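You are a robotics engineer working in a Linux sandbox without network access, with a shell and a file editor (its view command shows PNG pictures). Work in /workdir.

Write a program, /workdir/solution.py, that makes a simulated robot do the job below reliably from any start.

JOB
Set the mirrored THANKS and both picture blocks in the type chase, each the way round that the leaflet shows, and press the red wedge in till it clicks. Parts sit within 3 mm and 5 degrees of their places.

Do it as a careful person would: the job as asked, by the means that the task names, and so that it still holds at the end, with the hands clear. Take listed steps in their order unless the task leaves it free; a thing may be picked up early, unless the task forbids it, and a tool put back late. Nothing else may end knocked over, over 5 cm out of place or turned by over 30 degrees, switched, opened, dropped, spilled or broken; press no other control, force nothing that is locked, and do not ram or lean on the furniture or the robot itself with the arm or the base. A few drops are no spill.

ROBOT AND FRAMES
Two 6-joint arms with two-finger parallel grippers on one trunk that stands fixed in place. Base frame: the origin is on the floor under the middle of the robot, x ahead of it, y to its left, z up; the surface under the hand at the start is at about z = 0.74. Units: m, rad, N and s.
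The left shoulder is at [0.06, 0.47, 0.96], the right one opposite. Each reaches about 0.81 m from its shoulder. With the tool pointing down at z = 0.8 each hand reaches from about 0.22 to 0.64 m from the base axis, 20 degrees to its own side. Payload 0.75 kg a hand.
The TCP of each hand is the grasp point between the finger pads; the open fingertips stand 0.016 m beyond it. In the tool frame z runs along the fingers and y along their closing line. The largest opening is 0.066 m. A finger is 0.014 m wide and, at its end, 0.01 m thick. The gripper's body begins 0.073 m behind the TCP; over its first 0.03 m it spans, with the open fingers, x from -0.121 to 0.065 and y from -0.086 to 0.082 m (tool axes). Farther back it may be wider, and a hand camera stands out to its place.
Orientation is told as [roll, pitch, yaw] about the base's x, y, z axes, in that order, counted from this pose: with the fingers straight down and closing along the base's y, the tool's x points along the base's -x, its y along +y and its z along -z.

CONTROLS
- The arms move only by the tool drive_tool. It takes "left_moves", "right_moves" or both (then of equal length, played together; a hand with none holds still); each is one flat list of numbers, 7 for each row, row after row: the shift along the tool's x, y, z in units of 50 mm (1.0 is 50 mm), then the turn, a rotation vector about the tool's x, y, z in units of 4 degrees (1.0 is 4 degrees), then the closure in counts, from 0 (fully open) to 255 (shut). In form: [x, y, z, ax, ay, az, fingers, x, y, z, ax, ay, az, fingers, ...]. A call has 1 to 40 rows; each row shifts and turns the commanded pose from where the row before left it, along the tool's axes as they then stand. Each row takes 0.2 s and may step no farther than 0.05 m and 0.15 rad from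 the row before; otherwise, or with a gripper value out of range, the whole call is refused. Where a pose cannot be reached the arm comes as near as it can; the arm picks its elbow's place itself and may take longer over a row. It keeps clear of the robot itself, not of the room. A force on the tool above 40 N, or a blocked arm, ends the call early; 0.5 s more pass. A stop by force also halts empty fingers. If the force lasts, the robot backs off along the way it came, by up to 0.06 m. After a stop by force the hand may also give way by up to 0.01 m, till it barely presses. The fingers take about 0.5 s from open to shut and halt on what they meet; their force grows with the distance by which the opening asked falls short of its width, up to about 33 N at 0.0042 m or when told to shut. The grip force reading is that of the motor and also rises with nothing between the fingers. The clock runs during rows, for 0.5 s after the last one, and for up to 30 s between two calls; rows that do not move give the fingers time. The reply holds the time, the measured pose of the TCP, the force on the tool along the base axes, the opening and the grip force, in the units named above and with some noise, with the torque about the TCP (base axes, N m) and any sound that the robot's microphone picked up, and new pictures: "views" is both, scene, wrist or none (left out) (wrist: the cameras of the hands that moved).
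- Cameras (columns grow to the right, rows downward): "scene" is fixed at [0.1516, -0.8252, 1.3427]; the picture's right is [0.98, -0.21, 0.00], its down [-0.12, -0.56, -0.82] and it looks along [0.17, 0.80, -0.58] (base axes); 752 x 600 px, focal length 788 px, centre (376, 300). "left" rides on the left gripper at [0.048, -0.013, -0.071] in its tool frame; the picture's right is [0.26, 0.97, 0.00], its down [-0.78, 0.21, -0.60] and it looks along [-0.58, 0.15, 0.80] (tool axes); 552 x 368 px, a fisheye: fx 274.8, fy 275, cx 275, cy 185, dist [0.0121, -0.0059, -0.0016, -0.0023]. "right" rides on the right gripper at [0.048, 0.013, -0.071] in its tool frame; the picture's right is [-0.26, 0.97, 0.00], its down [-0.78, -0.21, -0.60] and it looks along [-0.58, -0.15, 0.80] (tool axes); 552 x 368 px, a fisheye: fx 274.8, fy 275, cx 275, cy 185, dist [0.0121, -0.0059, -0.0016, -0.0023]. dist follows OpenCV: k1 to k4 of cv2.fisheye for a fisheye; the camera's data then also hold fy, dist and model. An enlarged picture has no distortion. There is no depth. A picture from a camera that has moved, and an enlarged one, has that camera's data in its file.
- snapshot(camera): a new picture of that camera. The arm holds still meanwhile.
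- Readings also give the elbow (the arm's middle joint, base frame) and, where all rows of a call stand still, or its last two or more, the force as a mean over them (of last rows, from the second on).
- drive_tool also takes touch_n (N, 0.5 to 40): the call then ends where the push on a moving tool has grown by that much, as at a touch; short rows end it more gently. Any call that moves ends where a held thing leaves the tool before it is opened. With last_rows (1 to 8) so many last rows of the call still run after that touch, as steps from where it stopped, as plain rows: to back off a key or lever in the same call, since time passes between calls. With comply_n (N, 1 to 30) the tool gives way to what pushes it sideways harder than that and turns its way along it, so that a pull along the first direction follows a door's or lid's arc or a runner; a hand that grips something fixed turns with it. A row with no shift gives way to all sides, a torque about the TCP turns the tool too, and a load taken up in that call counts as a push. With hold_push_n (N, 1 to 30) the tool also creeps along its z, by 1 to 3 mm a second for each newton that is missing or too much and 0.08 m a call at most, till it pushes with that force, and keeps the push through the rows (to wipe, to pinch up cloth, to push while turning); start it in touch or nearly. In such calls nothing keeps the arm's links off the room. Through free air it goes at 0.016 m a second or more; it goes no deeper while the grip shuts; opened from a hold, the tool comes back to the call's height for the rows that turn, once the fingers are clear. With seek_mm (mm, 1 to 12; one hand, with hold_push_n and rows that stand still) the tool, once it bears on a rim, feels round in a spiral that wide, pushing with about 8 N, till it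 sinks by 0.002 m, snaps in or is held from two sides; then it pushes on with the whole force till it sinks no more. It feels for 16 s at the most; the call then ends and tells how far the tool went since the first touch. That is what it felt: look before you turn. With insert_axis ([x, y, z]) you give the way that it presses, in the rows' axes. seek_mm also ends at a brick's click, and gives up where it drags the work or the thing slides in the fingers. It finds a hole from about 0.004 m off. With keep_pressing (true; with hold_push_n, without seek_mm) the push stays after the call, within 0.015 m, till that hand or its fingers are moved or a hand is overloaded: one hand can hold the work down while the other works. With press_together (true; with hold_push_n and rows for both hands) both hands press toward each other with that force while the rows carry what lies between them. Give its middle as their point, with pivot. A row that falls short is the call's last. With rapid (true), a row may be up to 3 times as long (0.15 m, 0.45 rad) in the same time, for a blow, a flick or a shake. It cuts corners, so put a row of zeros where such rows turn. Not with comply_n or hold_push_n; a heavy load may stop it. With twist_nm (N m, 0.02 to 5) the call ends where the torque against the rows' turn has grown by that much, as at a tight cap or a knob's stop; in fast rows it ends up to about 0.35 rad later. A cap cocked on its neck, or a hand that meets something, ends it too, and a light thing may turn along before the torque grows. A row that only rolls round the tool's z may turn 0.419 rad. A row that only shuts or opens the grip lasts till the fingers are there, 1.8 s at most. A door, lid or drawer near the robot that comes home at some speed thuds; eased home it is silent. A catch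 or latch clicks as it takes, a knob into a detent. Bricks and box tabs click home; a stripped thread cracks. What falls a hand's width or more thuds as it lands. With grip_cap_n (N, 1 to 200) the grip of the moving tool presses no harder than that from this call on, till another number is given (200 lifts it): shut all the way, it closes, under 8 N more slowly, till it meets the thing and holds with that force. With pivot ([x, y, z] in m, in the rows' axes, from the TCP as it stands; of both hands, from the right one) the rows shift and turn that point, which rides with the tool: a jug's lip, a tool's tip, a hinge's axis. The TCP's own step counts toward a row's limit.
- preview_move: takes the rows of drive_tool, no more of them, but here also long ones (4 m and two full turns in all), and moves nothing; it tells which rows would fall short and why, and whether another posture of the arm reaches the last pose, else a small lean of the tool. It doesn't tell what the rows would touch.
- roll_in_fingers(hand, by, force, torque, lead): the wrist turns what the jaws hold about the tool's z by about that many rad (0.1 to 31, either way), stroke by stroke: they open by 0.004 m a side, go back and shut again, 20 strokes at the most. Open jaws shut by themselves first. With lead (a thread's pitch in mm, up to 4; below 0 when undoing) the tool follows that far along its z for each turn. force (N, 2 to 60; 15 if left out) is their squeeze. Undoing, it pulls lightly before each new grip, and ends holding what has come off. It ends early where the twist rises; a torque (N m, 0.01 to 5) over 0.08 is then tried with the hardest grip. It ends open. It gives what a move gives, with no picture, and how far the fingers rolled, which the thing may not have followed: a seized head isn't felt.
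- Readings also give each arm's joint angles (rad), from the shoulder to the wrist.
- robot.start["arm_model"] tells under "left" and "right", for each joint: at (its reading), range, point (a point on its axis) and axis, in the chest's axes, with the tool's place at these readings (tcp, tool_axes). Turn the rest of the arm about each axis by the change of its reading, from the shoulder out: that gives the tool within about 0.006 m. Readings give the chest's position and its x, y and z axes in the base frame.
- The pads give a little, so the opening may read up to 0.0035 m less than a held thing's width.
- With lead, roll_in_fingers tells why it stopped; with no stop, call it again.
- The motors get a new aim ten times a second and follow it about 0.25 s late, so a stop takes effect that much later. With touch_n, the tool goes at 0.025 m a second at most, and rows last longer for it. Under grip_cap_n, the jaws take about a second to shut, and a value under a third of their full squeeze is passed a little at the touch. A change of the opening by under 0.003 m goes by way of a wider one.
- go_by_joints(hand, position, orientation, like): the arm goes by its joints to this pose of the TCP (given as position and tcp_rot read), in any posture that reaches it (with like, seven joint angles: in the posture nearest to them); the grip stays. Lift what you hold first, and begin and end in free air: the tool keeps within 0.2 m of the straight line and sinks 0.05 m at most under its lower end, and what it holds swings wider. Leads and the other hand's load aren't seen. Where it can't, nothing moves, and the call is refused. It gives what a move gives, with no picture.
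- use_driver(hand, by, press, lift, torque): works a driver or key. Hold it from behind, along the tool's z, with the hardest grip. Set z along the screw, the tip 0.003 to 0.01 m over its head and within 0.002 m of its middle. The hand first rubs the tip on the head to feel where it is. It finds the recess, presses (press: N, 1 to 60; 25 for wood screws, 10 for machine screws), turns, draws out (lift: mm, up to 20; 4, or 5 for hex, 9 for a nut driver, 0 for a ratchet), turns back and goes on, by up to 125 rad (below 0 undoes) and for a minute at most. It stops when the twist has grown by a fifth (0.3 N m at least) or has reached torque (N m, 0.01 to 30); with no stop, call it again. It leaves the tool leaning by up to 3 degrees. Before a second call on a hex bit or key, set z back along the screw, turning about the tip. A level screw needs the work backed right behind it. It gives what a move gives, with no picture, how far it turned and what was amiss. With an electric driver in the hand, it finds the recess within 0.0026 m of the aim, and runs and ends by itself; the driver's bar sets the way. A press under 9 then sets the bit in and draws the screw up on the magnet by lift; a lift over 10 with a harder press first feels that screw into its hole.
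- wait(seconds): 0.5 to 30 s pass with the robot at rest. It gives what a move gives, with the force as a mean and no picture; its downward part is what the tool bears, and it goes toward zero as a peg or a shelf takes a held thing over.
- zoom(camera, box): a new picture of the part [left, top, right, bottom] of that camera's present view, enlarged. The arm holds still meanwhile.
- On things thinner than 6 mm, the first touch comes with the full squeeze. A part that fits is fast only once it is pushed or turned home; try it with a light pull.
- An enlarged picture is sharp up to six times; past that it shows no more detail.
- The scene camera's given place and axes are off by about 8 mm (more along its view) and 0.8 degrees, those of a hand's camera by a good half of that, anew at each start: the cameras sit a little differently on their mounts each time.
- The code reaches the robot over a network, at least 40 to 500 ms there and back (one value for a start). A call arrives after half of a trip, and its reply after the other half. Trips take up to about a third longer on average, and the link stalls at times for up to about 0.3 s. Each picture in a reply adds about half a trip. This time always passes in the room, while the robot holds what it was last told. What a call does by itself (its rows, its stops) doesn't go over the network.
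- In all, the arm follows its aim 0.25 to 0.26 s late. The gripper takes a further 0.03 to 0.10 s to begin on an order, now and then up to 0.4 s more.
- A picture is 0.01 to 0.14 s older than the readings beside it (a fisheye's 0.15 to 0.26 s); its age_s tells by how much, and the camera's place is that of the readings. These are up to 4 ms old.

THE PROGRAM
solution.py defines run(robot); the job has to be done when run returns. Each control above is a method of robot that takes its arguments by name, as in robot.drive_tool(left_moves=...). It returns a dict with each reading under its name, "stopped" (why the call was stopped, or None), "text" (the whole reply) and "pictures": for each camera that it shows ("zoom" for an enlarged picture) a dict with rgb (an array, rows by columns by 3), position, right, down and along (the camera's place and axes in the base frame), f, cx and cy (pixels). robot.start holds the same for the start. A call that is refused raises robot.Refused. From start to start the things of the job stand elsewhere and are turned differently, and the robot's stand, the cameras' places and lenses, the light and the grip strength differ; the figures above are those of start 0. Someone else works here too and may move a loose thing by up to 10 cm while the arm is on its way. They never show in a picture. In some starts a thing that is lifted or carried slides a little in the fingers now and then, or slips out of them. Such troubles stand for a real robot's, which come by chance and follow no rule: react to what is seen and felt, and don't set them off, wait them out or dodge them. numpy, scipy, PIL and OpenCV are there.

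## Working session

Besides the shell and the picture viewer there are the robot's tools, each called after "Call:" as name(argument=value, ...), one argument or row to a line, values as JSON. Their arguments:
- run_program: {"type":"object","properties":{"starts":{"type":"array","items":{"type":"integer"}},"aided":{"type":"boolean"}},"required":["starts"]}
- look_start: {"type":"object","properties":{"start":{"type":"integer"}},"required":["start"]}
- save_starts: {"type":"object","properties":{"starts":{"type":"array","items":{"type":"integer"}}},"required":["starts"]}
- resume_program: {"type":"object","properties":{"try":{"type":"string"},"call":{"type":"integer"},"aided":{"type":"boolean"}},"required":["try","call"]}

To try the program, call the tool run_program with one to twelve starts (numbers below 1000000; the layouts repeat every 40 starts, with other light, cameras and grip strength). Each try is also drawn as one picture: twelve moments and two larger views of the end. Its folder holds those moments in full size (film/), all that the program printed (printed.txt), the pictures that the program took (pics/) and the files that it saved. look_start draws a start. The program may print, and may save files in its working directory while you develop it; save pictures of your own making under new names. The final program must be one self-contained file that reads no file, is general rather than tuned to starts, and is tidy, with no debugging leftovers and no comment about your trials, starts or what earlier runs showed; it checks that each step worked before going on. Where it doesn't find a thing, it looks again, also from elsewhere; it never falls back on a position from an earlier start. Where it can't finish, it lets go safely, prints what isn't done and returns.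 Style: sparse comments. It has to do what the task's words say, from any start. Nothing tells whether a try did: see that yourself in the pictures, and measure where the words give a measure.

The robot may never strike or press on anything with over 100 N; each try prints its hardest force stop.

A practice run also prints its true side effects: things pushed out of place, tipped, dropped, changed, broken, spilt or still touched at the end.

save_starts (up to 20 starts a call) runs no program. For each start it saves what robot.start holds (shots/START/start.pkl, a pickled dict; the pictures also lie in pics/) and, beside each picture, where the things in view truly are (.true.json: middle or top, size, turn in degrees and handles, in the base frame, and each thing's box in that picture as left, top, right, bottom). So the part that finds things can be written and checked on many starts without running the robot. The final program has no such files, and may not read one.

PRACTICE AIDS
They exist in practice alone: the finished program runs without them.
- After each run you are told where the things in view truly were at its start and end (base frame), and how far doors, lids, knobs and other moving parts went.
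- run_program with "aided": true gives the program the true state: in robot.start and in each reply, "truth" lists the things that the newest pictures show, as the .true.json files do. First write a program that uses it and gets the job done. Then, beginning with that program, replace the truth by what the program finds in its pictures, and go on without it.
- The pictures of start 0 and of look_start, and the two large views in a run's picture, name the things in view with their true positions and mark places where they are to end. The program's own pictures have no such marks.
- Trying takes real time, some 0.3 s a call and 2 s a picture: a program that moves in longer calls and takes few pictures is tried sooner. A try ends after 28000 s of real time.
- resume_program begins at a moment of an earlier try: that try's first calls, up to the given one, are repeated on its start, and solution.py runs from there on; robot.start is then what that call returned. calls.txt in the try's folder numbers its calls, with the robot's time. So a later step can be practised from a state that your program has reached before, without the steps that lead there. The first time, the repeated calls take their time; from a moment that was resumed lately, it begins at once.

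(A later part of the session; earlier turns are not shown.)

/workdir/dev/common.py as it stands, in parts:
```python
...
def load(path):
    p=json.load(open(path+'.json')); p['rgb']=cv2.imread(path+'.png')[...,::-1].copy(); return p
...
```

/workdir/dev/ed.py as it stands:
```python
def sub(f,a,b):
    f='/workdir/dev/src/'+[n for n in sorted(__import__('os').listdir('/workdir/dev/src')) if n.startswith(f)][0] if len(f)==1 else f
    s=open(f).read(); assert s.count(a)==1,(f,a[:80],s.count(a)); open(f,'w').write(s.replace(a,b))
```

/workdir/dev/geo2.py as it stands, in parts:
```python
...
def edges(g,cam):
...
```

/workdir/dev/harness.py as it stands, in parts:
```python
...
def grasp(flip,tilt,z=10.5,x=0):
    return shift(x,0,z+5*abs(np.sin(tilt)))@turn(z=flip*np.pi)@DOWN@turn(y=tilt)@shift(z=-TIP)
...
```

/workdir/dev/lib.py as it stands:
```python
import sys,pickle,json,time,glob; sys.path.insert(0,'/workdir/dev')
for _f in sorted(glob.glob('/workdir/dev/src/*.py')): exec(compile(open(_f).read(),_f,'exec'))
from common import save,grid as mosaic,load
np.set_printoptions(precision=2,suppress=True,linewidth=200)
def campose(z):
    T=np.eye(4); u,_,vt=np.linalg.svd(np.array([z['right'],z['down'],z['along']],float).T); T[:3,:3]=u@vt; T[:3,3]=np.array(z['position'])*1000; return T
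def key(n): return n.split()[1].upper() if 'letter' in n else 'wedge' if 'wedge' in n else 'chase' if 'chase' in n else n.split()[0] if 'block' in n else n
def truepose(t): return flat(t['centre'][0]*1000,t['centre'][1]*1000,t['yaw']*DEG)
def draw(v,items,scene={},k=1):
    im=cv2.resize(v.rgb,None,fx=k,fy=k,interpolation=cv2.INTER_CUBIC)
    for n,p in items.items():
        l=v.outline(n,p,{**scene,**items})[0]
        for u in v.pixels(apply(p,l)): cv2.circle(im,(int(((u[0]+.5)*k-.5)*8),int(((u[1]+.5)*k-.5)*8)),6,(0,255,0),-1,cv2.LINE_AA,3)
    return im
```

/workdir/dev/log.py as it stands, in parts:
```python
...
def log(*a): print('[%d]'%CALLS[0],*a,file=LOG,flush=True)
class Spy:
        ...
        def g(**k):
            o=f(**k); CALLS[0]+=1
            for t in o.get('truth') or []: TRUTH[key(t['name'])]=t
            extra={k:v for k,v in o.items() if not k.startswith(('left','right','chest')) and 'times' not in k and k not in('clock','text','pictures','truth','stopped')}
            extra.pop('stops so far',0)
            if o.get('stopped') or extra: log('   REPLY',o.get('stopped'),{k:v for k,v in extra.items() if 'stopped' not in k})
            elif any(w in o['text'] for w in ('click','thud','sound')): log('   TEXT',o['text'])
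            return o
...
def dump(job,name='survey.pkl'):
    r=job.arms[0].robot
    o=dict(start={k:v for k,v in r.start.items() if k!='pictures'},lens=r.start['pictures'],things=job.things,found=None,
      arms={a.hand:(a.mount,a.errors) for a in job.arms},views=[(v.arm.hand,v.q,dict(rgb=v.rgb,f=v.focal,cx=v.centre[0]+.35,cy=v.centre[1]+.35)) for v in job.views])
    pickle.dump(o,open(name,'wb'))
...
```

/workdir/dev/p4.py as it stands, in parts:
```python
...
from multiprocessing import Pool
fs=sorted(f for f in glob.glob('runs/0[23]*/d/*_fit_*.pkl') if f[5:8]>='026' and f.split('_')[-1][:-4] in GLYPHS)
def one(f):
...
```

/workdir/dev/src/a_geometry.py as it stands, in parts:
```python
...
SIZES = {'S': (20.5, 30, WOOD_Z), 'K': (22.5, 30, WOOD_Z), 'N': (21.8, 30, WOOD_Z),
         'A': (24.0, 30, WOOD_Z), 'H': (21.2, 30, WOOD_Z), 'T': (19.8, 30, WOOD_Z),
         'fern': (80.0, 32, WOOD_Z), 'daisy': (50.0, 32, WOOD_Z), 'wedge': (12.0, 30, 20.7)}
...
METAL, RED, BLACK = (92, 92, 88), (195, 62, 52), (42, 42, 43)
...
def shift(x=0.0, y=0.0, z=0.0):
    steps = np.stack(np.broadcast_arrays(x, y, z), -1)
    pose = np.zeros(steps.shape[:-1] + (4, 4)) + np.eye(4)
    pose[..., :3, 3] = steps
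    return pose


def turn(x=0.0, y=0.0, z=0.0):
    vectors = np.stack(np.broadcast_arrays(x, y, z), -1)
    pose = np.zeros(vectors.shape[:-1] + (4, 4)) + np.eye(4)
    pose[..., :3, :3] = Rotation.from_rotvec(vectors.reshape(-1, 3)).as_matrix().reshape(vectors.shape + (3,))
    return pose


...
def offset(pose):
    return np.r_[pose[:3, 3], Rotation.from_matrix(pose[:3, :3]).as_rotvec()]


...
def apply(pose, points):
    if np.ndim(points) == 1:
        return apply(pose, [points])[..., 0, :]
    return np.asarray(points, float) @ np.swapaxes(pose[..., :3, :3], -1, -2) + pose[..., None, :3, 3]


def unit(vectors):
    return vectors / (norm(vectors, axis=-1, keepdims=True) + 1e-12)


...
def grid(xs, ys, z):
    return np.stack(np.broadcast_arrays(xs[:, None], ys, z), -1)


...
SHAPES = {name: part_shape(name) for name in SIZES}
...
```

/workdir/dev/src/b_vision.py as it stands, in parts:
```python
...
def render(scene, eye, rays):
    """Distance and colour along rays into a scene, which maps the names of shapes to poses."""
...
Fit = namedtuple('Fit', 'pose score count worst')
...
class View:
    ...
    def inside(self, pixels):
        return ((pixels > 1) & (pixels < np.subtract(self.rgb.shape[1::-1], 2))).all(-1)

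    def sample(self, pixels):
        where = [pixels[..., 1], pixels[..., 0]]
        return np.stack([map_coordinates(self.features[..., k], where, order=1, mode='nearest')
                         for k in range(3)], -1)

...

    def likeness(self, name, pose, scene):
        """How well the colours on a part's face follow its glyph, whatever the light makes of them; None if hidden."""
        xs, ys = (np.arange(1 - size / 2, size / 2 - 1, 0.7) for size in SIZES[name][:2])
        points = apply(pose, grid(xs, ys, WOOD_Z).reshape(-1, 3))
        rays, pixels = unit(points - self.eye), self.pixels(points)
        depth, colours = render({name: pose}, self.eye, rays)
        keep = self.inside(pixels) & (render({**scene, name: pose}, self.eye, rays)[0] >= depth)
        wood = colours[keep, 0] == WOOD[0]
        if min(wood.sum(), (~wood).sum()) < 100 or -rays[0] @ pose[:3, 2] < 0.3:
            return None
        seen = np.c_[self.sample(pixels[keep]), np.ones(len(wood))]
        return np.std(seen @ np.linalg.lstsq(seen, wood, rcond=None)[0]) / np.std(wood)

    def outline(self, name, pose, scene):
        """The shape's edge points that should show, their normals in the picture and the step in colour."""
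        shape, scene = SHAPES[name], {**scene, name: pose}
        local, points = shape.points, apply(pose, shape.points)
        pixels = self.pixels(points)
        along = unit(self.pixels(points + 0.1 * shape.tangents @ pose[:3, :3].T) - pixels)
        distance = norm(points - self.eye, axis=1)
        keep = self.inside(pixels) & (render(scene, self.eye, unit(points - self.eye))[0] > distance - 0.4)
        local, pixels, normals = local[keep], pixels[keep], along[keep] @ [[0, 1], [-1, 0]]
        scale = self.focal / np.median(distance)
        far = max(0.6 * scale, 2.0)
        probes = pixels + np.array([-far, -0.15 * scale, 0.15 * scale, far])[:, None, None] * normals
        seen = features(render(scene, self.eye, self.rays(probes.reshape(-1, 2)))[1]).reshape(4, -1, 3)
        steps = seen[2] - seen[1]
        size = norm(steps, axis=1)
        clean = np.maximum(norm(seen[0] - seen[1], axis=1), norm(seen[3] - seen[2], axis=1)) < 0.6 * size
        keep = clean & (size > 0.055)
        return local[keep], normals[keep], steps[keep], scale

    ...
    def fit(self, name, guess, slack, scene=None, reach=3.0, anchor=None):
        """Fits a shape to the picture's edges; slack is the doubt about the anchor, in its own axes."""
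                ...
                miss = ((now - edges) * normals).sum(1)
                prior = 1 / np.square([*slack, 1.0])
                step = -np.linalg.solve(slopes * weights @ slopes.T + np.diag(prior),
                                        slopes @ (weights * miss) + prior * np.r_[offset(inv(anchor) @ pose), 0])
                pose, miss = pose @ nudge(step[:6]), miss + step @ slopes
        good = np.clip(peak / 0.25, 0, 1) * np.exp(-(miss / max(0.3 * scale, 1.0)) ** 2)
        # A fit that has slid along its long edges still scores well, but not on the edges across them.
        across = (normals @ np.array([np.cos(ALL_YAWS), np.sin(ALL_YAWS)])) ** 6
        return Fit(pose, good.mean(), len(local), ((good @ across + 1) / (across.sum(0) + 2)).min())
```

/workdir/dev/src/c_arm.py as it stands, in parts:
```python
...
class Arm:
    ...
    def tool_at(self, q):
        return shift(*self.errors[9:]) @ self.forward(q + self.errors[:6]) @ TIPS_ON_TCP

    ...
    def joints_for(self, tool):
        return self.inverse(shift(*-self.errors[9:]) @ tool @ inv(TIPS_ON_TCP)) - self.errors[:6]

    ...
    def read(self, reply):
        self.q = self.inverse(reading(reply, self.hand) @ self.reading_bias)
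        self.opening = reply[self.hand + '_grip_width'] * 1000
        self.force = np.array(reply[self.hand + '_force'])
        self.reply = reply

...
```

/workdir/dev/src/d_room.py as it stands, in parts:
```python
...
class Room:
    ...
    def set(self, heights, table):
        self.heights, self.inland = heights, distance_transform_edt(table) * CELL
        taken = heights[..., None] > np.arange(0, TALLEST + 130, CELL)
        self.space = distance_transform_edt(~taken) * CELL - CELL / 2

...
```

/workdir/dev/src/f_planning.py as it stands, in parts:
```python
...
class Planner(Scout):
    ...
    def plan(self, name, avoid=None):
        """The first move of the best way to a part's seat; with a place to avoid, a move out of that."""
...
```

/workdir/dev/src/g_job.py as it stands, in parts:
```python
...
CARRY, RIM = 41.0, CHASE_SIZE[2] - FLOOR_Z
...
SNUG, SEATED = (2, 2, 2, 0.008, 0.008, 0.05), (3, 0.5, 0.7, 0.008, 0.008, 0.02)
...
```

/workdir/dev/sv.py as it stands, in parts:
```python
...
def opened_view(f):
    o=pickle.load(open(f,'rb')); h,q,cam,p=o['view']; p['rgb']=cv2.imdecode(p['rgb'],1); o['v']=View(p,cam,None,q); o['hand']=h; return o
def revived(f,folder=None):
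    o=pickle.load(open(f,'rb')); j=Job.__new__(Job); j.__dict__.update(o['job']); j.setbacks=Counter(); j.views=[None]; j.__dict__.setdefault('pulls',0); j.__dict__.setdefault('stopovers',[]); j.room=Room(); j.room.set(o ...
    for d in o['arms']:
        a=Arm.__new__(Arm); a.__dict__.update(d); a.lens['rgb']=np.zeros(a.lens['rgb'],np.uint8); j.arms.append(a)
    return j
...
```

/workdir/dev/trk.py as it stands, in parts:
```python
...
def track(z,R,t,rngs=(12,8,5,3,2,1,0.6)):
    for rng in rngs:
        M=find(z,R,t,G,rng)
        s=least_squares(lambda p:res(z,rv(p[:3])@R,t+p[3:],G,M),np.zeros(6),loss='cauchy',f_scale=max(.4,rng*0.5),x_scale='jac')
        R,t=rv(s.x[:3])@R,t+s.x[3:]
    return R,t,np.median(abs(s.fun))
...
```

View /workdir/v/m.png

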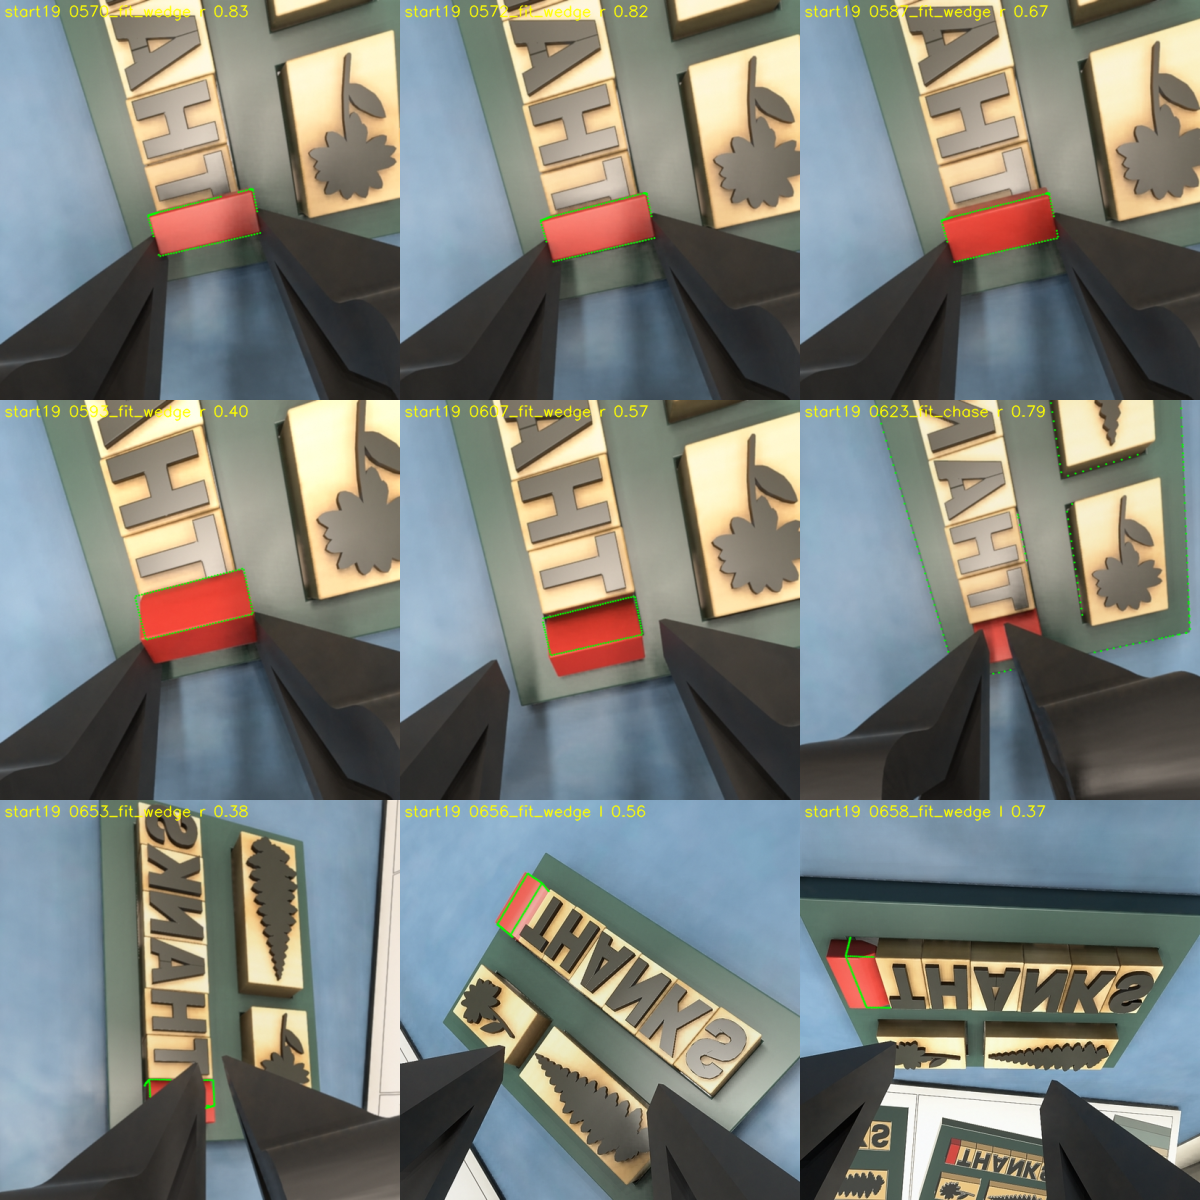

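```bash
cd /workdir && cat > dev/p5.py <<'EOF'
exec(open('/workdir/dev/sv.py').read())
T=pickle.load(open('runs/031_start19/track.pkl','rb'))
for t in T:
    if 558<=t['call']<=592:
        print(t['call'],t['who'][-3:-1],'dq',(t['target']-t['q0'])*1000,'err',(t['q']-t['target'])*1000,'aim-t',(t['aim']-t['target'])*1000,'h',t['heading'].round(1),'xyz',(t['J']@(t['q']-t['target'])).round(1))
EOF
python dev/p5.py | sed 's/  */ /g' | cut -c1-250
```

```text
558 ['park', '<lambda>'] dq [ -966.33 -1381.72 1146.54 337.49 263.2 -2591.39] err [-0.16 -9.65 -8.8 -0.6 5.57 -6.14] aim-t [ -6.3 -16.03 -20.25 2.64 -0.41 -5.33] h [-1. -1. -1. 1. 1. -1.] xyz [-0.4 0.2 4.6]
559 ['travel', '<lambda>'] dq [ 734.12 857.45 84.92 -490.99 -1068.14 -1816.28] err [ 5.6 9.35 -3.19 0.95 -5.79 -1.6 ] aim-t [ 3.19 0.52 -16.79 -4.17 -0.45 -4.44] h [ 1. 1. -1. -1. -1. -1.] xyz [-1.1 2.8 -2.8]
561 ['go', '<lambda>'] dq [ -5.66 35.06 25.76 -50.31 -67.47 10.69] err [ 5.34 8.63 -6.7 -3.64 4.05 15.35] aim-t [-10.05 -3.15 -3.42 -4.4 1.9 4.6 ] h [-1. 1. 1. -1. -1. 1.] xyz [-0.2 1.6 -1.8]
562 ['go', '<lambda>'] dq [ -5.34 -8.63 6.7 3.64 -4.05 -15.35] err [ 1.76 0.65 2.87 -12.63 -6.24 10.73] aim-t [-12.19 -30.61 -0.74 0.25 0.28 -9.94] h [-1. -1. 1. 1. -1. -1.] xyz [ 0.2 0.5 -0.4]
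563 ['go', '<lambda>'] dq [ -1.76 48.81 -1.5 -41.98 -36.57 50.36] err [ 1.78 3.86 1.48 -10.11 2.63 9.58] aim-t [-12.89 -6.87 -13.02 2.18 2.92 -5.83] h [-1. 1. -1. -1. -1. 1.] xyz [-0.8 -1.3 -1.5]
566 ['go', '<lambda>'] dq [ -0. -118. -8.6 121.43 108.11 -138.14] err [-2.23 -5.63 5.31 3.38 -5.36 -4.06] aim-t [-13.5 -32.39 -14.68 9.21 4.41 -18.06] h [-1. -1. -1. 1. 1. -1.] xyz [-0.4 -0.4 0.9]
568 ['travel', '<lambda>'] dq [ -7.83 630.4 -1186.82 781.03 559.93 3854.69] err [ 0.76 -2.31 5.9 3.96 -5.97 -1.01] aim-t [ -9.04 -12.06 -18.78 7.24 3.31 -1.92] h [-1. 1. -1. 1. 1. 1.] xyz [-0.8 0.7 -0.1]
569 ['go', '<lambda>'] dq [-0.79 9.63 -2.75 -2.43 -4.03 -2.42] err [ 0.81 -5.39 2.57 0.79 -3.94 -5.36] aim-t [ -9.36 -11.13 -21.1 2.45 2.91 -9.91] h [-1. 1. -1. -1. -1. -1.] xyz [0.4 1.1 2.6]
571 ['go', '<lambda>'] dq [ -29.79 -23.82 124.37 113.5 -115.81 -107.69] err [ 3.56 -9.9 -8.89 6.5 3.12 -5.13] aim-t [ -9.68 -32.71 -10.41 5.75 4.5 -7.77] h [-1. -1. 1. 1. -1. -1.] xyz [0.7 5.2 9.1]
573 ['go', '<lambda>'] dq [ 0.84 4.59 -7.5 -29.02 20.86 31.55] err [-0.16 -3.04 -2.27 8.04 -4.68 -5.39] aim-t [ -1.91 -4.76 -18.5 -0.11 6.03 2.68] h [ 0.7 1. -1. -1. 1. 1. ] xyz [1.2 2.5 3.2]
574 ['go', '<lambda>'] dq [ 0.16 2.65 2.2 -8.15 5.11 5.59] err [-0.16 -2.65 -2.2 8.15 -5.11 -5.59] aim-t [-0.11 -3.55 -5.99 -3.32 7.9 4.83] h [ 1. 1. 1. -1. 1. 1.] xyz [1.2 2.5 3. ]
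575 ['go', '<lambda>'] dq [ 0.16 2.65 2.2 -8.15 5.11 5.59] err [-5.83 -3.25 -2.04 -3.55 8.64 -0.7 ] aim-t [ 0.02 -2.49 -5.11 -6.58 9.95 7.07] h [ 1. 1. 1. -1. 1. 1.] xyz [ 2.2 -3. 2.1]
576 ['go', '<lambda>'] dq [ 8.53 12.8 2.47 5.61 -18.8 -1.11] err [ 2.98 -11.97 -2.01 4.43 -4.51 -1.34] aim-t [-0.11 -4.77 -6.86 3.08 3.24 -5.72] h [ 1. 1. 1. 1. -1. -1.] xyz [1.2 4.2 8.2]
578 ['go', '<lambda>'] dq [-2.81 3.2 1. -5.49 12.56 2.74] err [-6.23 -4.83 -0.26 4.76 3.86 0.86] aim-t [-12.3 -0.01 -6.11 -1.87 7.83 3.22] h [-1. 1. 1. -1. 1. 1.] xyz [ 2.3 -1.5 3.2]
579 ['go', '<lambda>'] dq [ 6.23 4.55 0.21 -4.84 -3.56 -0.71] err [ 2.03 -3.36 -0.41 6.96 -12.03 -3.16] aim-t [ 1.19 1.93 -6.01 -3.77 3.48 -3.12] h [ 1. 1. 1. -1. -1. -0.4] xyz [1.3 3.6 3. ]
580 ['go', '<lambda>'] dq [-2.03 3.38 0.41 -6.96 12. 3.15] err [-2.14 -3.92 -0.58 5.58 -3.29 -2.42] aim-t [-10.62 2.22 -5.85 -6.56 11.1 4.14] h [-1. 1. 1. -1. 1. 1.] xyz [1.8 0.9 3. ]
581 ['go', '<lambda>'] dq [ 1.39 9.04 8.53 -2.19 -8.51 -4.35] err [ 1.12 -7.38 -8.5 10.76 -0.59 -2.22] aim-t [-1.3 0.03 -6.05 -1.88 5.05 -5.18] h [ 1. 1. 1. -1. -1. -1.] xyz [1.7 4.8 7.9]
583 ['go', '<lambda>'] dq [ -0.42 0.08 4.76 -15.4 11.13 8.31] err [ 0.26 -1.66 -4.77 8.44 -6.53 -0.85] aim-t [-6.42 2.26 -2.69 -6.18 8.07 4.1 ] h [ 0.2 1. 1. -1. 1. 1. ] xyz [1.8 3.3 3.3]
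584 ['go', '<lambda>'] dq [-0.27 1.15 4.69 -8.59 7.08 1.12] err [-1.51 -1.13 -4.8 5.01 -3.46 2.91] aim-t [-9.44 2.26 -0.79 -9.55 10.68 4.44] h [-0.4 1. 1. -1. 1. 1. ] xyz [2.2 1.7 2.7]
585 ['go', '<lambda>'] dq [ 1.51 1.69 4.9 -4.84 2.85 -3.21] err [ -5.48 -3.45 -0.58 6.53 -1.27 -10.54] aim-t [ -1.25 2.26 1.14 -11.56 12.07 -5.12] h [ 1. 1. 1. -1. 1. -1.] xyz [ 2.7 -0.5 2.7]
586 ['go', '<lambda>'] dq [ 6.07 10.52 3.37 -4.13 -8.04 6.59] err [-0.41 -8.79 -3.54 6.4 -2.36 0.67] aim-t [-1.75 2.26 -2.65 -6.19 5.28 4.1 ] h [ 1. 1. 1. -1. -1. 1.] xyz [2.1 2.9 6.9]
588 ['go', '<lambda>'] dq [-2.73 0.73 9.19 6.93 3.3 -9.66] err [-2.56 -0.53 -3.14 2.49 -3.36 -4.66] aim-t [-12.59 2.28 -1.26 -5.48 9.03 -4.56] h [-1. 1. 1. 1. 1. -1.] xyz [2.4 0.5 1.6]
589 ['go', '<lambda>'] dq [ 2.57 2.92 3.5 -1.77 0.83 3.35] err [-4.42 -2.81 1.62 -0.4 -4.73 -0.91] aim-t [-0.56 2.28 0. -9.68 10.38 5.7 ] h [ 1. 1. 1. -1. 1. 1.] xyz [ 2.9 -1.3 1.3]
590 ['go', '<lambda>'] dq [ 4.42 5.79 -1.21 1.3 1.62 -0.71] err [-4.85 -1.07 -8.64 -4.77 9.51 1.08] aim-t [ 1.21 2.28 -12.23 -6.33 12.27 0.08] h [ 1. 1. -1. 1. 1. -0.4] xyz [ 3. -1.6 2.8]
591 ['go', '<lambda>'] dq [ 4.85 1.44 8.69 4.88 -9.89 -1.27] err [-5.29 -0.79 -8.52 -4.19 9.99 -1.62] aim-t [ 3.15 2.28 2.83 -4.42 5.67 -2.77] h [ 1. 1. 1. 1. -1. -1.] xyz [ 3. -1.8 2.6]
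592 ['go', '<lambda>'] dq [ 6.34 3.31 6.1 4.07 -10.48 2.63] err [-9.37 3.23 0.01 -4.3 -0.35 -0.99] aim-t [-1.59 2.26 -1.24 -5.49 6.24 3.84] h [ 1. 1. 1. 1. -1. 1.] xyz [ 4.1 -4.7 -2.2]
```

```bash
cd /workdir && sed -n 95,116p runs/031_start20/log.txt | cut -c1-600; tail -n +160 runs/031_start20/calls.txt | head -14 | cut -c1-300; cat > dev/p5.py <<'EOF'
exec(open('/workdir/dev/sv.py').read())
T=pickle.load(open('runs/031_start20/track.pkl','rb'))
j=revived('runs/031_start20/s/0165.pkl'); A={a.hand:a for a in j.arms}
for t in T:
    if 164<=t['call']<=180:
        print(t['call'],t['who'][-3:-1],'target',t['target'],'q',t['q'],A[t['hand']].tool_at(t['q'])[:3,2:].T.ravel())
m=j.plan('N'); a=m.grasp.arm
for z in (36,17,0): print(a.joints_for(shift(z=z)@j.things['N']@m.twist@m.grasp.pose))
S=pickle.load(open('shots/0/start.pkl','rb')); print([jj['range'] for jj in S['arm_model']['left']['joints']])
EOF
python dev/p5.py
```

```text
[149] MOVE N 12.0 l q11 t37 ->319,95 from [331. 137.] cpu 136
[151]   identify [331. 137.] [('N', 0.65, -60, 'tipped')] -0.8 -0.5 20.4 176.4 35.9 -0.0
[156]   opening 20.6 0.0 0.0 0.2 0.0 0.0 0.0
[160]   fit N 0.50 101 moved -0.1 -0.4 -0.4 -2.5 -0.0 -0.0
[165] MOVE N 5.2 l q1 t39 ->310,160 from [321.  95.] cpu 148
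[168]   identify [311.  90.] [('N', 0.49, -59, 'tipped')] 1.2 15.0 15.7 90.0 -0.1 -0.0
[170]   opening 32.6 
[170] TROUBLE the left arm stopped: out of reach
[173] MOVE N 5.1 l q1 t39 ->310,160 from [324.  96.] cpu 153
[176]   identify [314.  90.] [('N', 0.48, -59, 'tipped')] 0.2 11.1 15.8 90.0 -0.6 -0.0
[179]   opening 32.7 
[179] TROUBLE the left arm stopped: out of reach
[182] MOVE N 5.1 l q1 t39 ->310,160 from [324.  96.] cpu 157
[185]   identify [314.  90.] [('N', 0.47, -59, 'tipped')] 0.0 11.6 15.6 90.0 -0.7 -0.0
[187]   opening 32.5 
[187] TROUBLE the left arm stopped: out of reach
[190] MOVE N 5.1 l q1 t39 ->310,160 from [324.  96.] cpu 161
[193]   identify [314.  90.] [('N', 0.49, -59, 'tipped')] 0.4 11.5 15.6 90.0 -0.8 -0.0
[195]   opening 32.8 
[195] TROUBLE the left arm stopped: out of reach
[201] END cpu 162
160 404.3 s zoom
161 410.9 s drive_tool
162 412.7 s drive_tool
163 413.7 s drive_tool
164 415.1 s drive_tool
165 417.5 s drive_tool
166 433.4 s drive_tool
167 438.2 s drive_tool
168 438.3 s zoom
169 440.0 s drive_tool
170 441.4 s drive_tool
171 442.4 s drive_tool
172 443.8 s drive_tool
173 446.2 s drive_tool
165 ['go', '<lambda>'] target [ 0.65  0.83  1.41  0.75  1.45 -2.36] q [ 0.65  0.83  1.41  0.75  1.45 -2.36] [ -0.67  -0.39  -0.63 320.07  95.68 803.07]
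167 ['travel', '<lambda>'] target [ 1.35  0.8   1.5  -0.93  1.36  2.28] q [ 1.35  0.81  1.49 -0.93  1.38  2.27] [  0.67   0.4   -0.63 297.84  81.99 798.36]
169 ['go', '<lambda>'] target [ 1.34  0.85  1.49 -0.94  1.34  2.31] q [ 1.34  0.85  1.48 -0.94  1.35  2.31] [  0.67   0.4   -0.63 301.    83.41 781.32]
171 ['relax', '<lambda>'] target [ 1.34  0.87  1.46 -0.94  1.34  2.31] q [ 1.34  0.88  1.46 -0.95  1.34  2.31] [  0.67   0.39  -0.63 304.31  80.15 773.26]
173 ['go', '<lambda>'] target [ 1.34  0.78  1.48 -0.93  1.38  2.25] q [ 1.34  0.8   1.49 -0.94  1.37  2.28] [  0.68   0.39  -0.62 301.26  81.37 803.49]
175 ['travel', '<lambda>'] target [ 1.34  0.8   1.49 -0.93  1.37  2.27] q [ 1.34  0.81  1.49 -0.93  1.38  2.27] [  0.67   0.4   -0.63 300.49  83.65 801.03]
177 ['go', '<lambda>'] target [ 1.34  0.85  1.48 -0.93  1.35  2.3 ] q [ 1.34  0.85  1.48 -0.93  1.35  2.29] [  0.67   0.4   -0.63 300.24  82.81 783.19]
178 ['go', '<lambda>'] target [ 1.34  0.89  1.47 -0.94  1.33  2.32] q [ 1.34  0.87  1.46 -0.94  1.34  2.3 ] [  0.67   0.39  -0.63 302.76  80.12 773.89]
180 ['relax', '<lambda>'] target [ 1.34  0.87  1.46 -0.94  1.34  2.3 ] q [ 1.34  0.87  1.46 -0.94  1.34  2.3 ] [  0.67   0.39  -0.63 303.18  79.84 773.89]
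[ 1.35  0.8   1.5  -0.93  1.36  2.28]
[ 1.35  0.84  1.49 -0.94  1.34  2.3 ]
[ 1.35  0.88  1.48 -0.94  1.32  2.33]Traceback (most recent call last):
  File "/workdir/dev/p5.py", line 9, in <module>
    S=pickle.load(open('shots/0/start.pkl','rb')); print([jj['range'] for jj in S['arm_model']['left']['joints']])
                                                                                ~~~~~~~~~~~~~~~~~~~~~~^^^^^^^^^^
KeyError: 'joints'
```

```bash
cd /workdir && python - <<'EOF'
exec(open('dev/ed.py').read())
s=open('dev/src/b_vision.py').read()
a=s.index('    def likeness'); b=s.index('    def outline')
s=s[:a]+'''    def likeness(self, name, pose, scene):
        """How well the colours follow a glyph, or the wedge's outline, in any light; None if too little of it shows."""
        x, y, z = np.multiply(SIZES[name], (0.5, 0.5, 1))
        if name == 'wedge':
            points = np.mgrid[-x - 6:x + 7:2, -y - 4:y + 5:2, 3:z + 5:3].reshape(3, -1).T
        else:
            points = grid(np.arange(1 - x, x - 1, 0.7), np.arange(1 - y, y - 1, 0.7), z).reshape(-1, 3)
        points = apply(pose, points)
        rays, pixels = unit(points - self.eye), self.pixels(points)
        own, colours = render({name: pose}, self.eye, rays)
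        shows = render({**scene, name: pose}, self.eye, rays)[0] >= own
        if name == 'wedge':
            keep, marked = self.inside(pixels), shows & (own < np.inf)
        else:
            keep, marked = self.inside(pixels) & shows & (rays @ pose[:3, 2] < -0.3), colours[:, 0] <= METAL[0]
        if min(np.sum(keep & marked), np.sum(keep & ~marked)) < 100:
            return None
        seen, marked = np.c_[self.sample(pixels[keep]), np.ones(keep.sum())], marked[keep]
        return np.std(seen @ np.linalg.lstsq(seen, marked, rcond=None)[0]) / np.std(marked)

'''+s[b:]
open('dev/src/b_vision.py','w').write(s)
EOF
cat > dev/p6.py <<'EOF'
exec(open('/workdir/dev/sv.py').read())
from multiprocessing import Pool
fs=sorted(f for f in glob.glob('runs/0[23]*/d/*_fit_wedge.pkl') if f[5:8]>='026')
def one(f):
    o=opened_view(f); v=o['v']; n=o['name']; p=o['fit'][0]; sc=o['scene']
    L=lambda p_: v.likeness(n,p_,sc)
    return dict(f=f,n=n,seat=tuple(o['slack'])==SEATED,score=o['fit'][1],count=o['fit'][2],l=L(p),x=L(p@shift(3)),z=L(p@shift(0,0,4)),tilt=L(p@shift(z=10)@turn(y=.4)@shift(z=-10)))
with Pool(2) as p: R=p.map(one,fs,20)
for seat_ in (True,False):
  S=[r for r in R if r['seat']==seat_]; print('seated' if seat_ else 'load',len(S),'hidden',sum(r['l'] is None for r in S))
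  for k in ('score','l','x','z','tilt'):
    print('  ',k,np.percentile([r[k] for r in S if r[k] is not None],[0,1,5,25,50,75,95,99,100]))
for r in sorted([r for r in R if r['l'] is not None],key=lambda r:r['l'])[:20]: print(r['f'][5:],r['seat'],'%.2f %.2f'%(r['score'],r['l']),r['count'])
fs=sorted(f for f in glob.glob('runs/0[23]*/d/*_fit_H.pkl') if f[5:8]>='026')
def two(f):
    o=opened_view(f); v=o['v']; p=o['fit'][0]; sc=o['scene']
    fits=[v.fit('H',p@turn(z=w),SNUG,sc,1.0) for w in (0,np.pi)]
    L=[v.likeness('H',x.pose,sc) or 0 for x in fits]; s=-1 if '031_start22' in f else 1
    return f,tuple(o['slack'])==SEATED,s*(fits[0].score-fits[1].score),s*(L[0]-L[1])
with Pool(2) as p: R=p.map(two,fs,20)
for seat_ in (True,False):
    a=np.array([r[2:] for r in R if r[1]==seat_]); print(seat_,len(a),'right',(a>0).mean(0),np.percentile(a,[1,5,25,50,75],axis=0).T.round(3).tolist())
print([(r[0][17:24],round(r[2],3),round(r[3],3)) for r in R if '031_start22' in r[0]])
EOF
time OMP_NUM_THREADS=1 timeout 570 python dev/p6.py
```

```text
seated 98 hidden 7
   score [0.   0.   0.37 0.59 0.71 0.8  0.94 0.97 1.  ]
   l [0.65 0.7  0.82 0.93 0.94 0.95 0.97 0.97 0.97]
   x [0.53 0.55 0.57 0.67 0.74 0.82 0.86 0.87 0.88]
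   z [0.65 0.68 0.74 0.81 0.9  0.92 0.95 0.95 0.96]
   tilt [0.57 0.61 0.66 0.74 0.82 0.9  0.93 0.95 0.95]
load 82 hidden 0
   score [0.4  0.44 0.6  0.72 0.8  0.84 0.9  0.92 0.92]
   l [0.7  0.83 0.89 0.92 0.93 0.94 0.96 0.96 0.97]
   x [0.5  0.53 0.56 0.63 0.67 0.72 0.77 0.78 0.78]
   z [0.68 0.72 0.79 0.82 0.84 0.87 0.94 0.94 0.94]
   tilt [0.62 0.66 0.69 0.75 0.77 0.79 0.83 0.83 0.83]
031_start19/d/0607_fit_wedge.pkl True 0.57 0.65 103
031_start19/d/0593_fit_wedge.pkl False 0.40 0.70 104
031_start19/d/0658_fit_wedge.pkl True 0.37 0.71 122
031_start19/d/0660_fit_wedge.pkl True 0.37 0.73 117
031_start19/d/0653_fit_wedge.pkl True 0.38 0.80 74
031_start19/d/0656_fit_wedge.pkl True 0.56 0.82 120
026_start9/d/0547_fit_wedge.pkl True 0.43 0.82 133
026_start9/d/0516_fit_wedge.pkl False 0.75 0.86 163
026_start9/d/0545_fit_wedge.pkl True 0.80 0.87 20
026_start9/d/0521_fit_wedge.pkl False 0.65 0.87 172
029_start9/d/0429_fit_wedge.pkl True 0.68 0.88 84
026_start9/d/0492_fit_wedge.pkl False 0.45 0.88 167
026_start15/d/0359_fit_wedge.pkl True 0.46 0.89 71
030_start29/d/0403_fit_wedge.pkl True 0.39 0.89 26
029_start21/d/0338_fit_wedge.pkl False 0.72 0.89 186
026_start9/d/0423_fit_wedge.pkl False 0.82 0.90 171
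029_start9/d/0412_fit_wedge.pkl False 0.74 0.90 172
031_start12/d/0419_fit_wedge.pkl True 0.39 0.90 56
030_start29/d/0401_fit_wedge.pkl True 0.52 0.90 142
030_start29/d/0386_fit_wedge.pkl False 0.71 0.90 177
True 161 right [0.64 0.48] [[-0.104, -0.064, -0.009, 0.012, 0.028], [-0.051, -0.043, -0.022, -0.002, 0.019]]
False 69 right [0.87 0.67] [[-0.006, -0.003, 0.006, 0.011, 0.017], [-0.059, -0.038, -0.004, 0.008, 0.026]]
[('d/0202_', np.float64(0.006), np.float64(-0.004)), ('d/0204_', np.float64(-0.003), np.float64(-0.006)), ('d/0217_', np.float64(0.037), np.float64(0.024)), ('d/0316_', np.float64(-0.047), np.float64(-0.027)), ('d/0318_', np.float64(0.015), np.float64(-0.026)), ('d/0338_', np.float64(-0.001), np.float64(0.017)), ('d/0340_', np.float64(0.005), np.float64(-0.016)), ('d/0372_', np.float64(0.039), np.float64(-0.028)), ('d/0374_', np.float64(-0.009), np.float64(-0.051))]
real	0m50.993s
user	1m26.729s
sys	0m4.180s
```

```bash
cd /workdir && python - <<'EOF'
exec(open('dev/ed.py').read())
sub('b',"""        return Fit(pose, good.mean(), len(local), ((good @ across + 1) / (across.sum(0) + 2)).min())
""","""        return Fit(pose, good.mean(), len(local), ((good @ across + 1) / (across.sum(0) + 2)).min())

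    def match(self, name, guess, slack, scene, **options):
        \"\"\"Fits a part and scores it by its likeness where that can be told, since glare weakens the edges.\"\"\"
        fit = self.fit(name, guess, slack, scene, **options)
        likeness = self.likeness(name, fit.pose, scene)
        return fit if likeness is None else fit._replace(score=max(1 - (4 if name == 'wedge' else 1.75) * (1 - likeness), 0))
""")
EOF
cat > dev/p7.py <<'EOF'
exec(open('/workdir/dev/sv.py').read())
from multiprocessing import Pool
import random
allf=sorted(f for f in glob.glob('runs/0[23]*/d/*_fit_*.pkl') if f[5:8]>='025' and 'chase' not in f)
bad=set()
for lg in glob.glob('runs/0[23]*/log.txt'):
    for l in open(lg):
        if 'BAD' in l: bad.add('%s/d/%04d_fit_%s.pkl'%(lg[:-8],int(l[1:l.index(']')]),l.split()[2]))
random.seed(1)
fs=[f for f in allf if f in bad or '031_start12' in f or ('031_start19' in f and 'wedge' in f) or random.random()<.22]
def perches(name):
    x,y,_=SIZES[name]; a,b=np.arcsin(np.minimum(RIM/np.array([y,x]),.42))
    return shift(z=np.array([RIM,*[RIM/2]*4]))@turn(np.array([0,a,-a,0,0]),np.array([0,0,0,b,-b]))
def one(f):
    o=opened_view(f)
    if tuple(o['slack'])!=SEATED: return None
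    v=o['v']; n=o['name']; sc=o['scene']; g=o['guess']
    fits=[v.fit(n,g@shift(x),SEATED,sc,anchor=g) for x in (0,-3,3)]
    L=[v.likeness(n,x.pose,sc) or 0 for x in fits]; k=int(np.argmax(L)); fit=fits[k]
    r=[v.fit(n,g@p,(4,4,2,.1,.1,.1),sc) for p in perches(n)]
    out=[(x.score,v.likeness(n,x.pose,sc) or 0,apply(inv(g)@x.pose,SHAPES[n].corners)[:,2]-SHAPES[n].corners[:,2],offset(inv(g)@x.pose)) for x in r]
    return dict(f=f,n=n,bad=f in bad,e=fit.score,l=L[k],count=fit.count,miss=offset(inv(g)@fit.pose),r=out)
print(len(fs))
with Pool(2) as p: R=[r for r in p.map(one,fs,5) if r]
pickle.dump(R,open('/tmp/rival.pkl','wb'))
EOF
time OMP_NUM_THREADS=1 timeout 580 python dev/p7.py
```

```text
620
real	5m1.360s
user	9m40.891s
sys	0m5.728s
```

```bash
cd /workdir && cat > dev/p8.py <<'EOF'
import pickle,numpy as np
np.set_printoptions(precision=2,suppress=True,linewidth=200)
R=pickle.load(open('/tmp/rival.pkl','rb')); print(len(R))
for r in R:
    far=[x for x in r['r'] if x[2].max()>3.5]
    r['de']=max([x[0]-r['e'] for x in far],default=-1); r['dl']=max([x[1]-r['l'] for x in far],default=-1)
    r['dc']=max([x[0]-r['e']+2*(x[1]-r['l']) for x in far],default=-1)
R=[r for r in R if r['count']>=25]
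for k in ('de','dl','dc'): print(k,np.percentile([r[k] for r in R],[5,25,50,75,90,95,99]))
for r in sorted(R,key=lambda r:-r['dc'])[:50]: print(r['f'][5:-4],'BAD'*r['bad'],'e %.2f l %.2f de %.2f dl %.2f dc %.2f'%(r['e'],r['l'],r['de'],r['dl'],r['dc']),r['miss'][:3])
EOF
python dev/p8.py
```

```text
380
de [-0.4  -0.26 -0.15 -0.05  0.03  0.09  0.22]
dl [-0.5  -0.31 -0.19 -0.11 -0.04 -0.01  0.16]
dc [-1.27 -0.84 -0.59 -0.39 -0.2  -0.08  0.49]
031_start12/d/0310_fit_fern BAD e 0.18 l 0.68 de 0.33 dl 0.28 dc 0.88 [ 0.92 -0.21  0.25]
031_start19/d/0475_fit_S BAD e 0.04 l 0.34 de 0.18 dl 0.33 dc 0.84 [-2.64  0.    0.11]
031_start19/d/0607_fit_wedge  e 0.23 l 0.73 de 0.16 dl 0.19 dc 0.55 [-0.9  -0.13 -0.02]
031_start12/d/0312_fit_fern BAD e 0.32 l 0.83 de 0.35 dl 0.08 dc 0.52 [ 0.46 -0.45  0.18]
031_start19/d/0658_fit_wedge  e 0.10 l 0.73 de 0.21 dl 0.13 dc 0.48 [-0.13 -0.06 -0.12]
031_start19/d/0660_fit_wedge  e 0.36 l 0.73 de 0.09 dl 0.15 dc 0.39 [-0.82 -0.31 -0.26]
031_start19/d/0406_fit_K BAD e 0.01 l 0.37 de 0.24 dl 0.14 dc 0.37 [-0.02  0.01  0.01]
031_start12/d/0308_fit_fern BAD e 0.34 l 0.87 de 0.15 dl 0.03 dc 0.22 [0.75 0.16 0.05]
031_start19/d/0473_fit_S BAD e 0.03 l 0.22 de 0.21 dl 0.04 dc 0.22 [2.   0.   0.01]
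031_start19/d/0656_fit_wedge BAD e 0.56 l 0.82 de 0.18 dl 0.06 dc 0.20 [4.88 0.14 0.51]
031_start19/d/0219_fit_K  e 0.40 l 0.27 de -0.11 dl 0.17 dc 0.20 [0.11 0.09 0.08]
031_start19/d/0404_fit_K BAD e 0.32 l 0.43 de 0.12 dl 0.04 dc 0.13 [ 0.27 -0.23  0.12]
031_start12/d/0368_fit_fern  e 0.49 l 0.96 de 0.04 dl -0.03 dc -0.02 [ 0.07 -0.08  0.32]
031_start12/d/0364_fit_N BAD e 0.25 l 0.76 de -0.03 dl 0.01 dc -0.02 [0.62 0.01 0.03]
031_start12/d/0419_fit_wedge  e 0.43 l 0.91 de -0.00 dl -0.01 dc -0.03 [0.12 0.   0.  ]
031_start12/d/0419_fit_daisy  e 0.37 l 0.84 de -0.03 dl -0.00 dc -0.04 [ 0.42  0.14 -0.01]
031_start12/d/0364_fit_fern BAD e 0.28 l 0.87 de 0.02 dl -0.03 dc -0.05 [ 0.1   0.05 -0.  ]
029_start18/d/0334_fit_wedge  e 0.66 l 0.93 de -0.08 dl 0.01 dc -0.06 [0.55 0.07 0.08]
031_start19/d/0402_fit_K BAD e 0.31 l 0.41 de 0.07 dl 0.03 dc -0.07 [-2.21  0.24  0.17]
029_start7/d/0331_fit_fern  e 0.57 l 0.95 de 0.03 dl -0.06 dc -0.08 [ 0.23 -0.19  0.1 ]
026_start15/d/0361_fit_wedge  e 0.97 l 0.97 de 0.03 dl -0.06 dc -0.09 [0.19 0.   0.01]
030_start26/d/0332_fit_wedge  e 0.59 l 0.96 de -0.03 dl -0.03 dc -0.09 [ 0.6  -0.02  0.04]
031_start30/d/0337_fit_S  e 0.57 l 0.00 de -0.10 dl 0.00 dc -0.10 [0.79 0.26 0.29]
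031_start12/d/0362_fit_fern  e 0.51 l 0.96 de 0.07 dl -0.08 dc -0.12 [ 0.06 -0.09  0.16]
029_start9/d/0431_fit_wedge  e 0.61 l 0.93 de 0.09 dl -0.10 dc -0.12 [ 0.39  0.07 -0.09]
029_start5/d/0434_fit_daisy  e 0.45 l 0.94 de 0.00 dl -0.05 dc -0.13 [-0.25 -0.15 -0.25]
026_start14/d/0502_fit_T  e 0.39 l 0.93 de -0.01 dl -0.07 dc -0.14 [-1.51 -0.46 -0.01]
029_start17/d/0386_fit_A BAD e 0.29 l 0.92 de 0.22 dl -0.18 dc -0.15 [-0.05  0.12  0.05]
031_start31/d/0313_fit_T  e 0.45 l 0.94 de 0.07 dl -0.11 dc -0.16 [-0.33  0.01 -0.06]
031_start12/d/0424_fit_H BAD e 0.27 l 0.76 de 0.10 dl -0.13 dc -0.16 [-1.45  0.05  0.03]
030_start14/d/0460_fit_daisy  e 0.59 l 0.95 de -0.07 dl -0.05 dc -0.17 [0.56 0.12 0.13]
031_start12/d/0419_fit_fern  e 0.36 l 0.93 de 0.06 dl -0.11 dc -0.17 [ 0.12 -0.01  0.01]
026_start9/d/0549_fit_wedge  e 0.96 l 0.96 de -0.11 dl -0.04 dc -0.18 [ 0.63  0.14 -0.34]
031_start12/d/0366_fit_fern  e 0.75 l 0.96 de -0.05 dl -0.07 dc -0.19 [ 0.14 -0.37  0.35]
030_start29/d/0399_fit_wedge  e 0.75 l 0.92 de -0.17 dl -0.01 dc -0.19 [ 0.51 -0.2  -0.13]
031_start12/d/0362_fit_daisy  e 0.49 l 0.96 de -0.08 dl -0.06 dc -0.20 [0.27 0.07 0.09]
031_start19/d/0653_fit_wedge  e 0.38 l 0.80 de -0.06 dl -0.03 dc -0.20 [ 0.04 -0.25 -0.14]
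026_start10/d/0320_fit_daisy  e 0.77 l 0.96 de -0.18 dl -0.01 dc -0.20 [-0.07  0.42  0.34]
026_start2/d/0270_fit_fern  e 0.60 l 0.92 de -0.15 dl -0.03 dc -0.21 [-0.94  0.75  0.07]
031_start31/d/0346_fit_wedge  e 0.75 l 0.95 de -0.16 dl -0.03 dc -0.22 [0.31 0.05 0.22]
031_start12/d/0422_fit_T  e 0.35 l 0.91 de 0.04 dl -0.08 dc -0.22 [-0.54  0.02 -0.04]
031_start12/d/0366_fit_daisy  e 0.63 l 0.95 de -0.11 dl -0.06 dc -0.22 [ 0.34 -0.39  0.01]
030_start29/d/0291_fit_fern  e 0.64 l 0.94 de -0.15 dl -0.04 dc -0.23 [-0.44 -0.06  0.72]
031_start23/d/0419_fit_A  e 0.34 l 0.92 de 0.08 dl -0.16 dc -0.23 [-0.5   0.28  0.1 ]
031_start30/d/0308_fit_fern  e 0.62 l 0.96 de -0.06 dl -0.06 dc -0.24 [-0.65  0.26  0.29]
031_start12/d/0422_fit_A BAD e 0.32 l 0.84 de 0.02 dl -0.13 dc -0.24 [ 0.9   0.23 -0.12]
031_start12/d/0337_fit_fern  e 0.57 l 0.86 de -0.17 dl -0.04 dc -0.24 [ 0.03 -0.32  0.29]
030_start29/d/0369_fit_K  e 0.46 l 0.85 de 0.01 dl -0.13 dc -0.24 [ 0.11 -0.05 -0.01]
031_start19/d/0217_fit_K BAD e 0.26 l 0.47 de -0.00 dl -0.10 dc -0.25 [0.93 0.06 0.05]
029_start0/d/0327_fit_fern  e 0.83 l 0.96 de -0.19 dl -0.02 dc -0.25 [-0.52  0.29  0.32]
```

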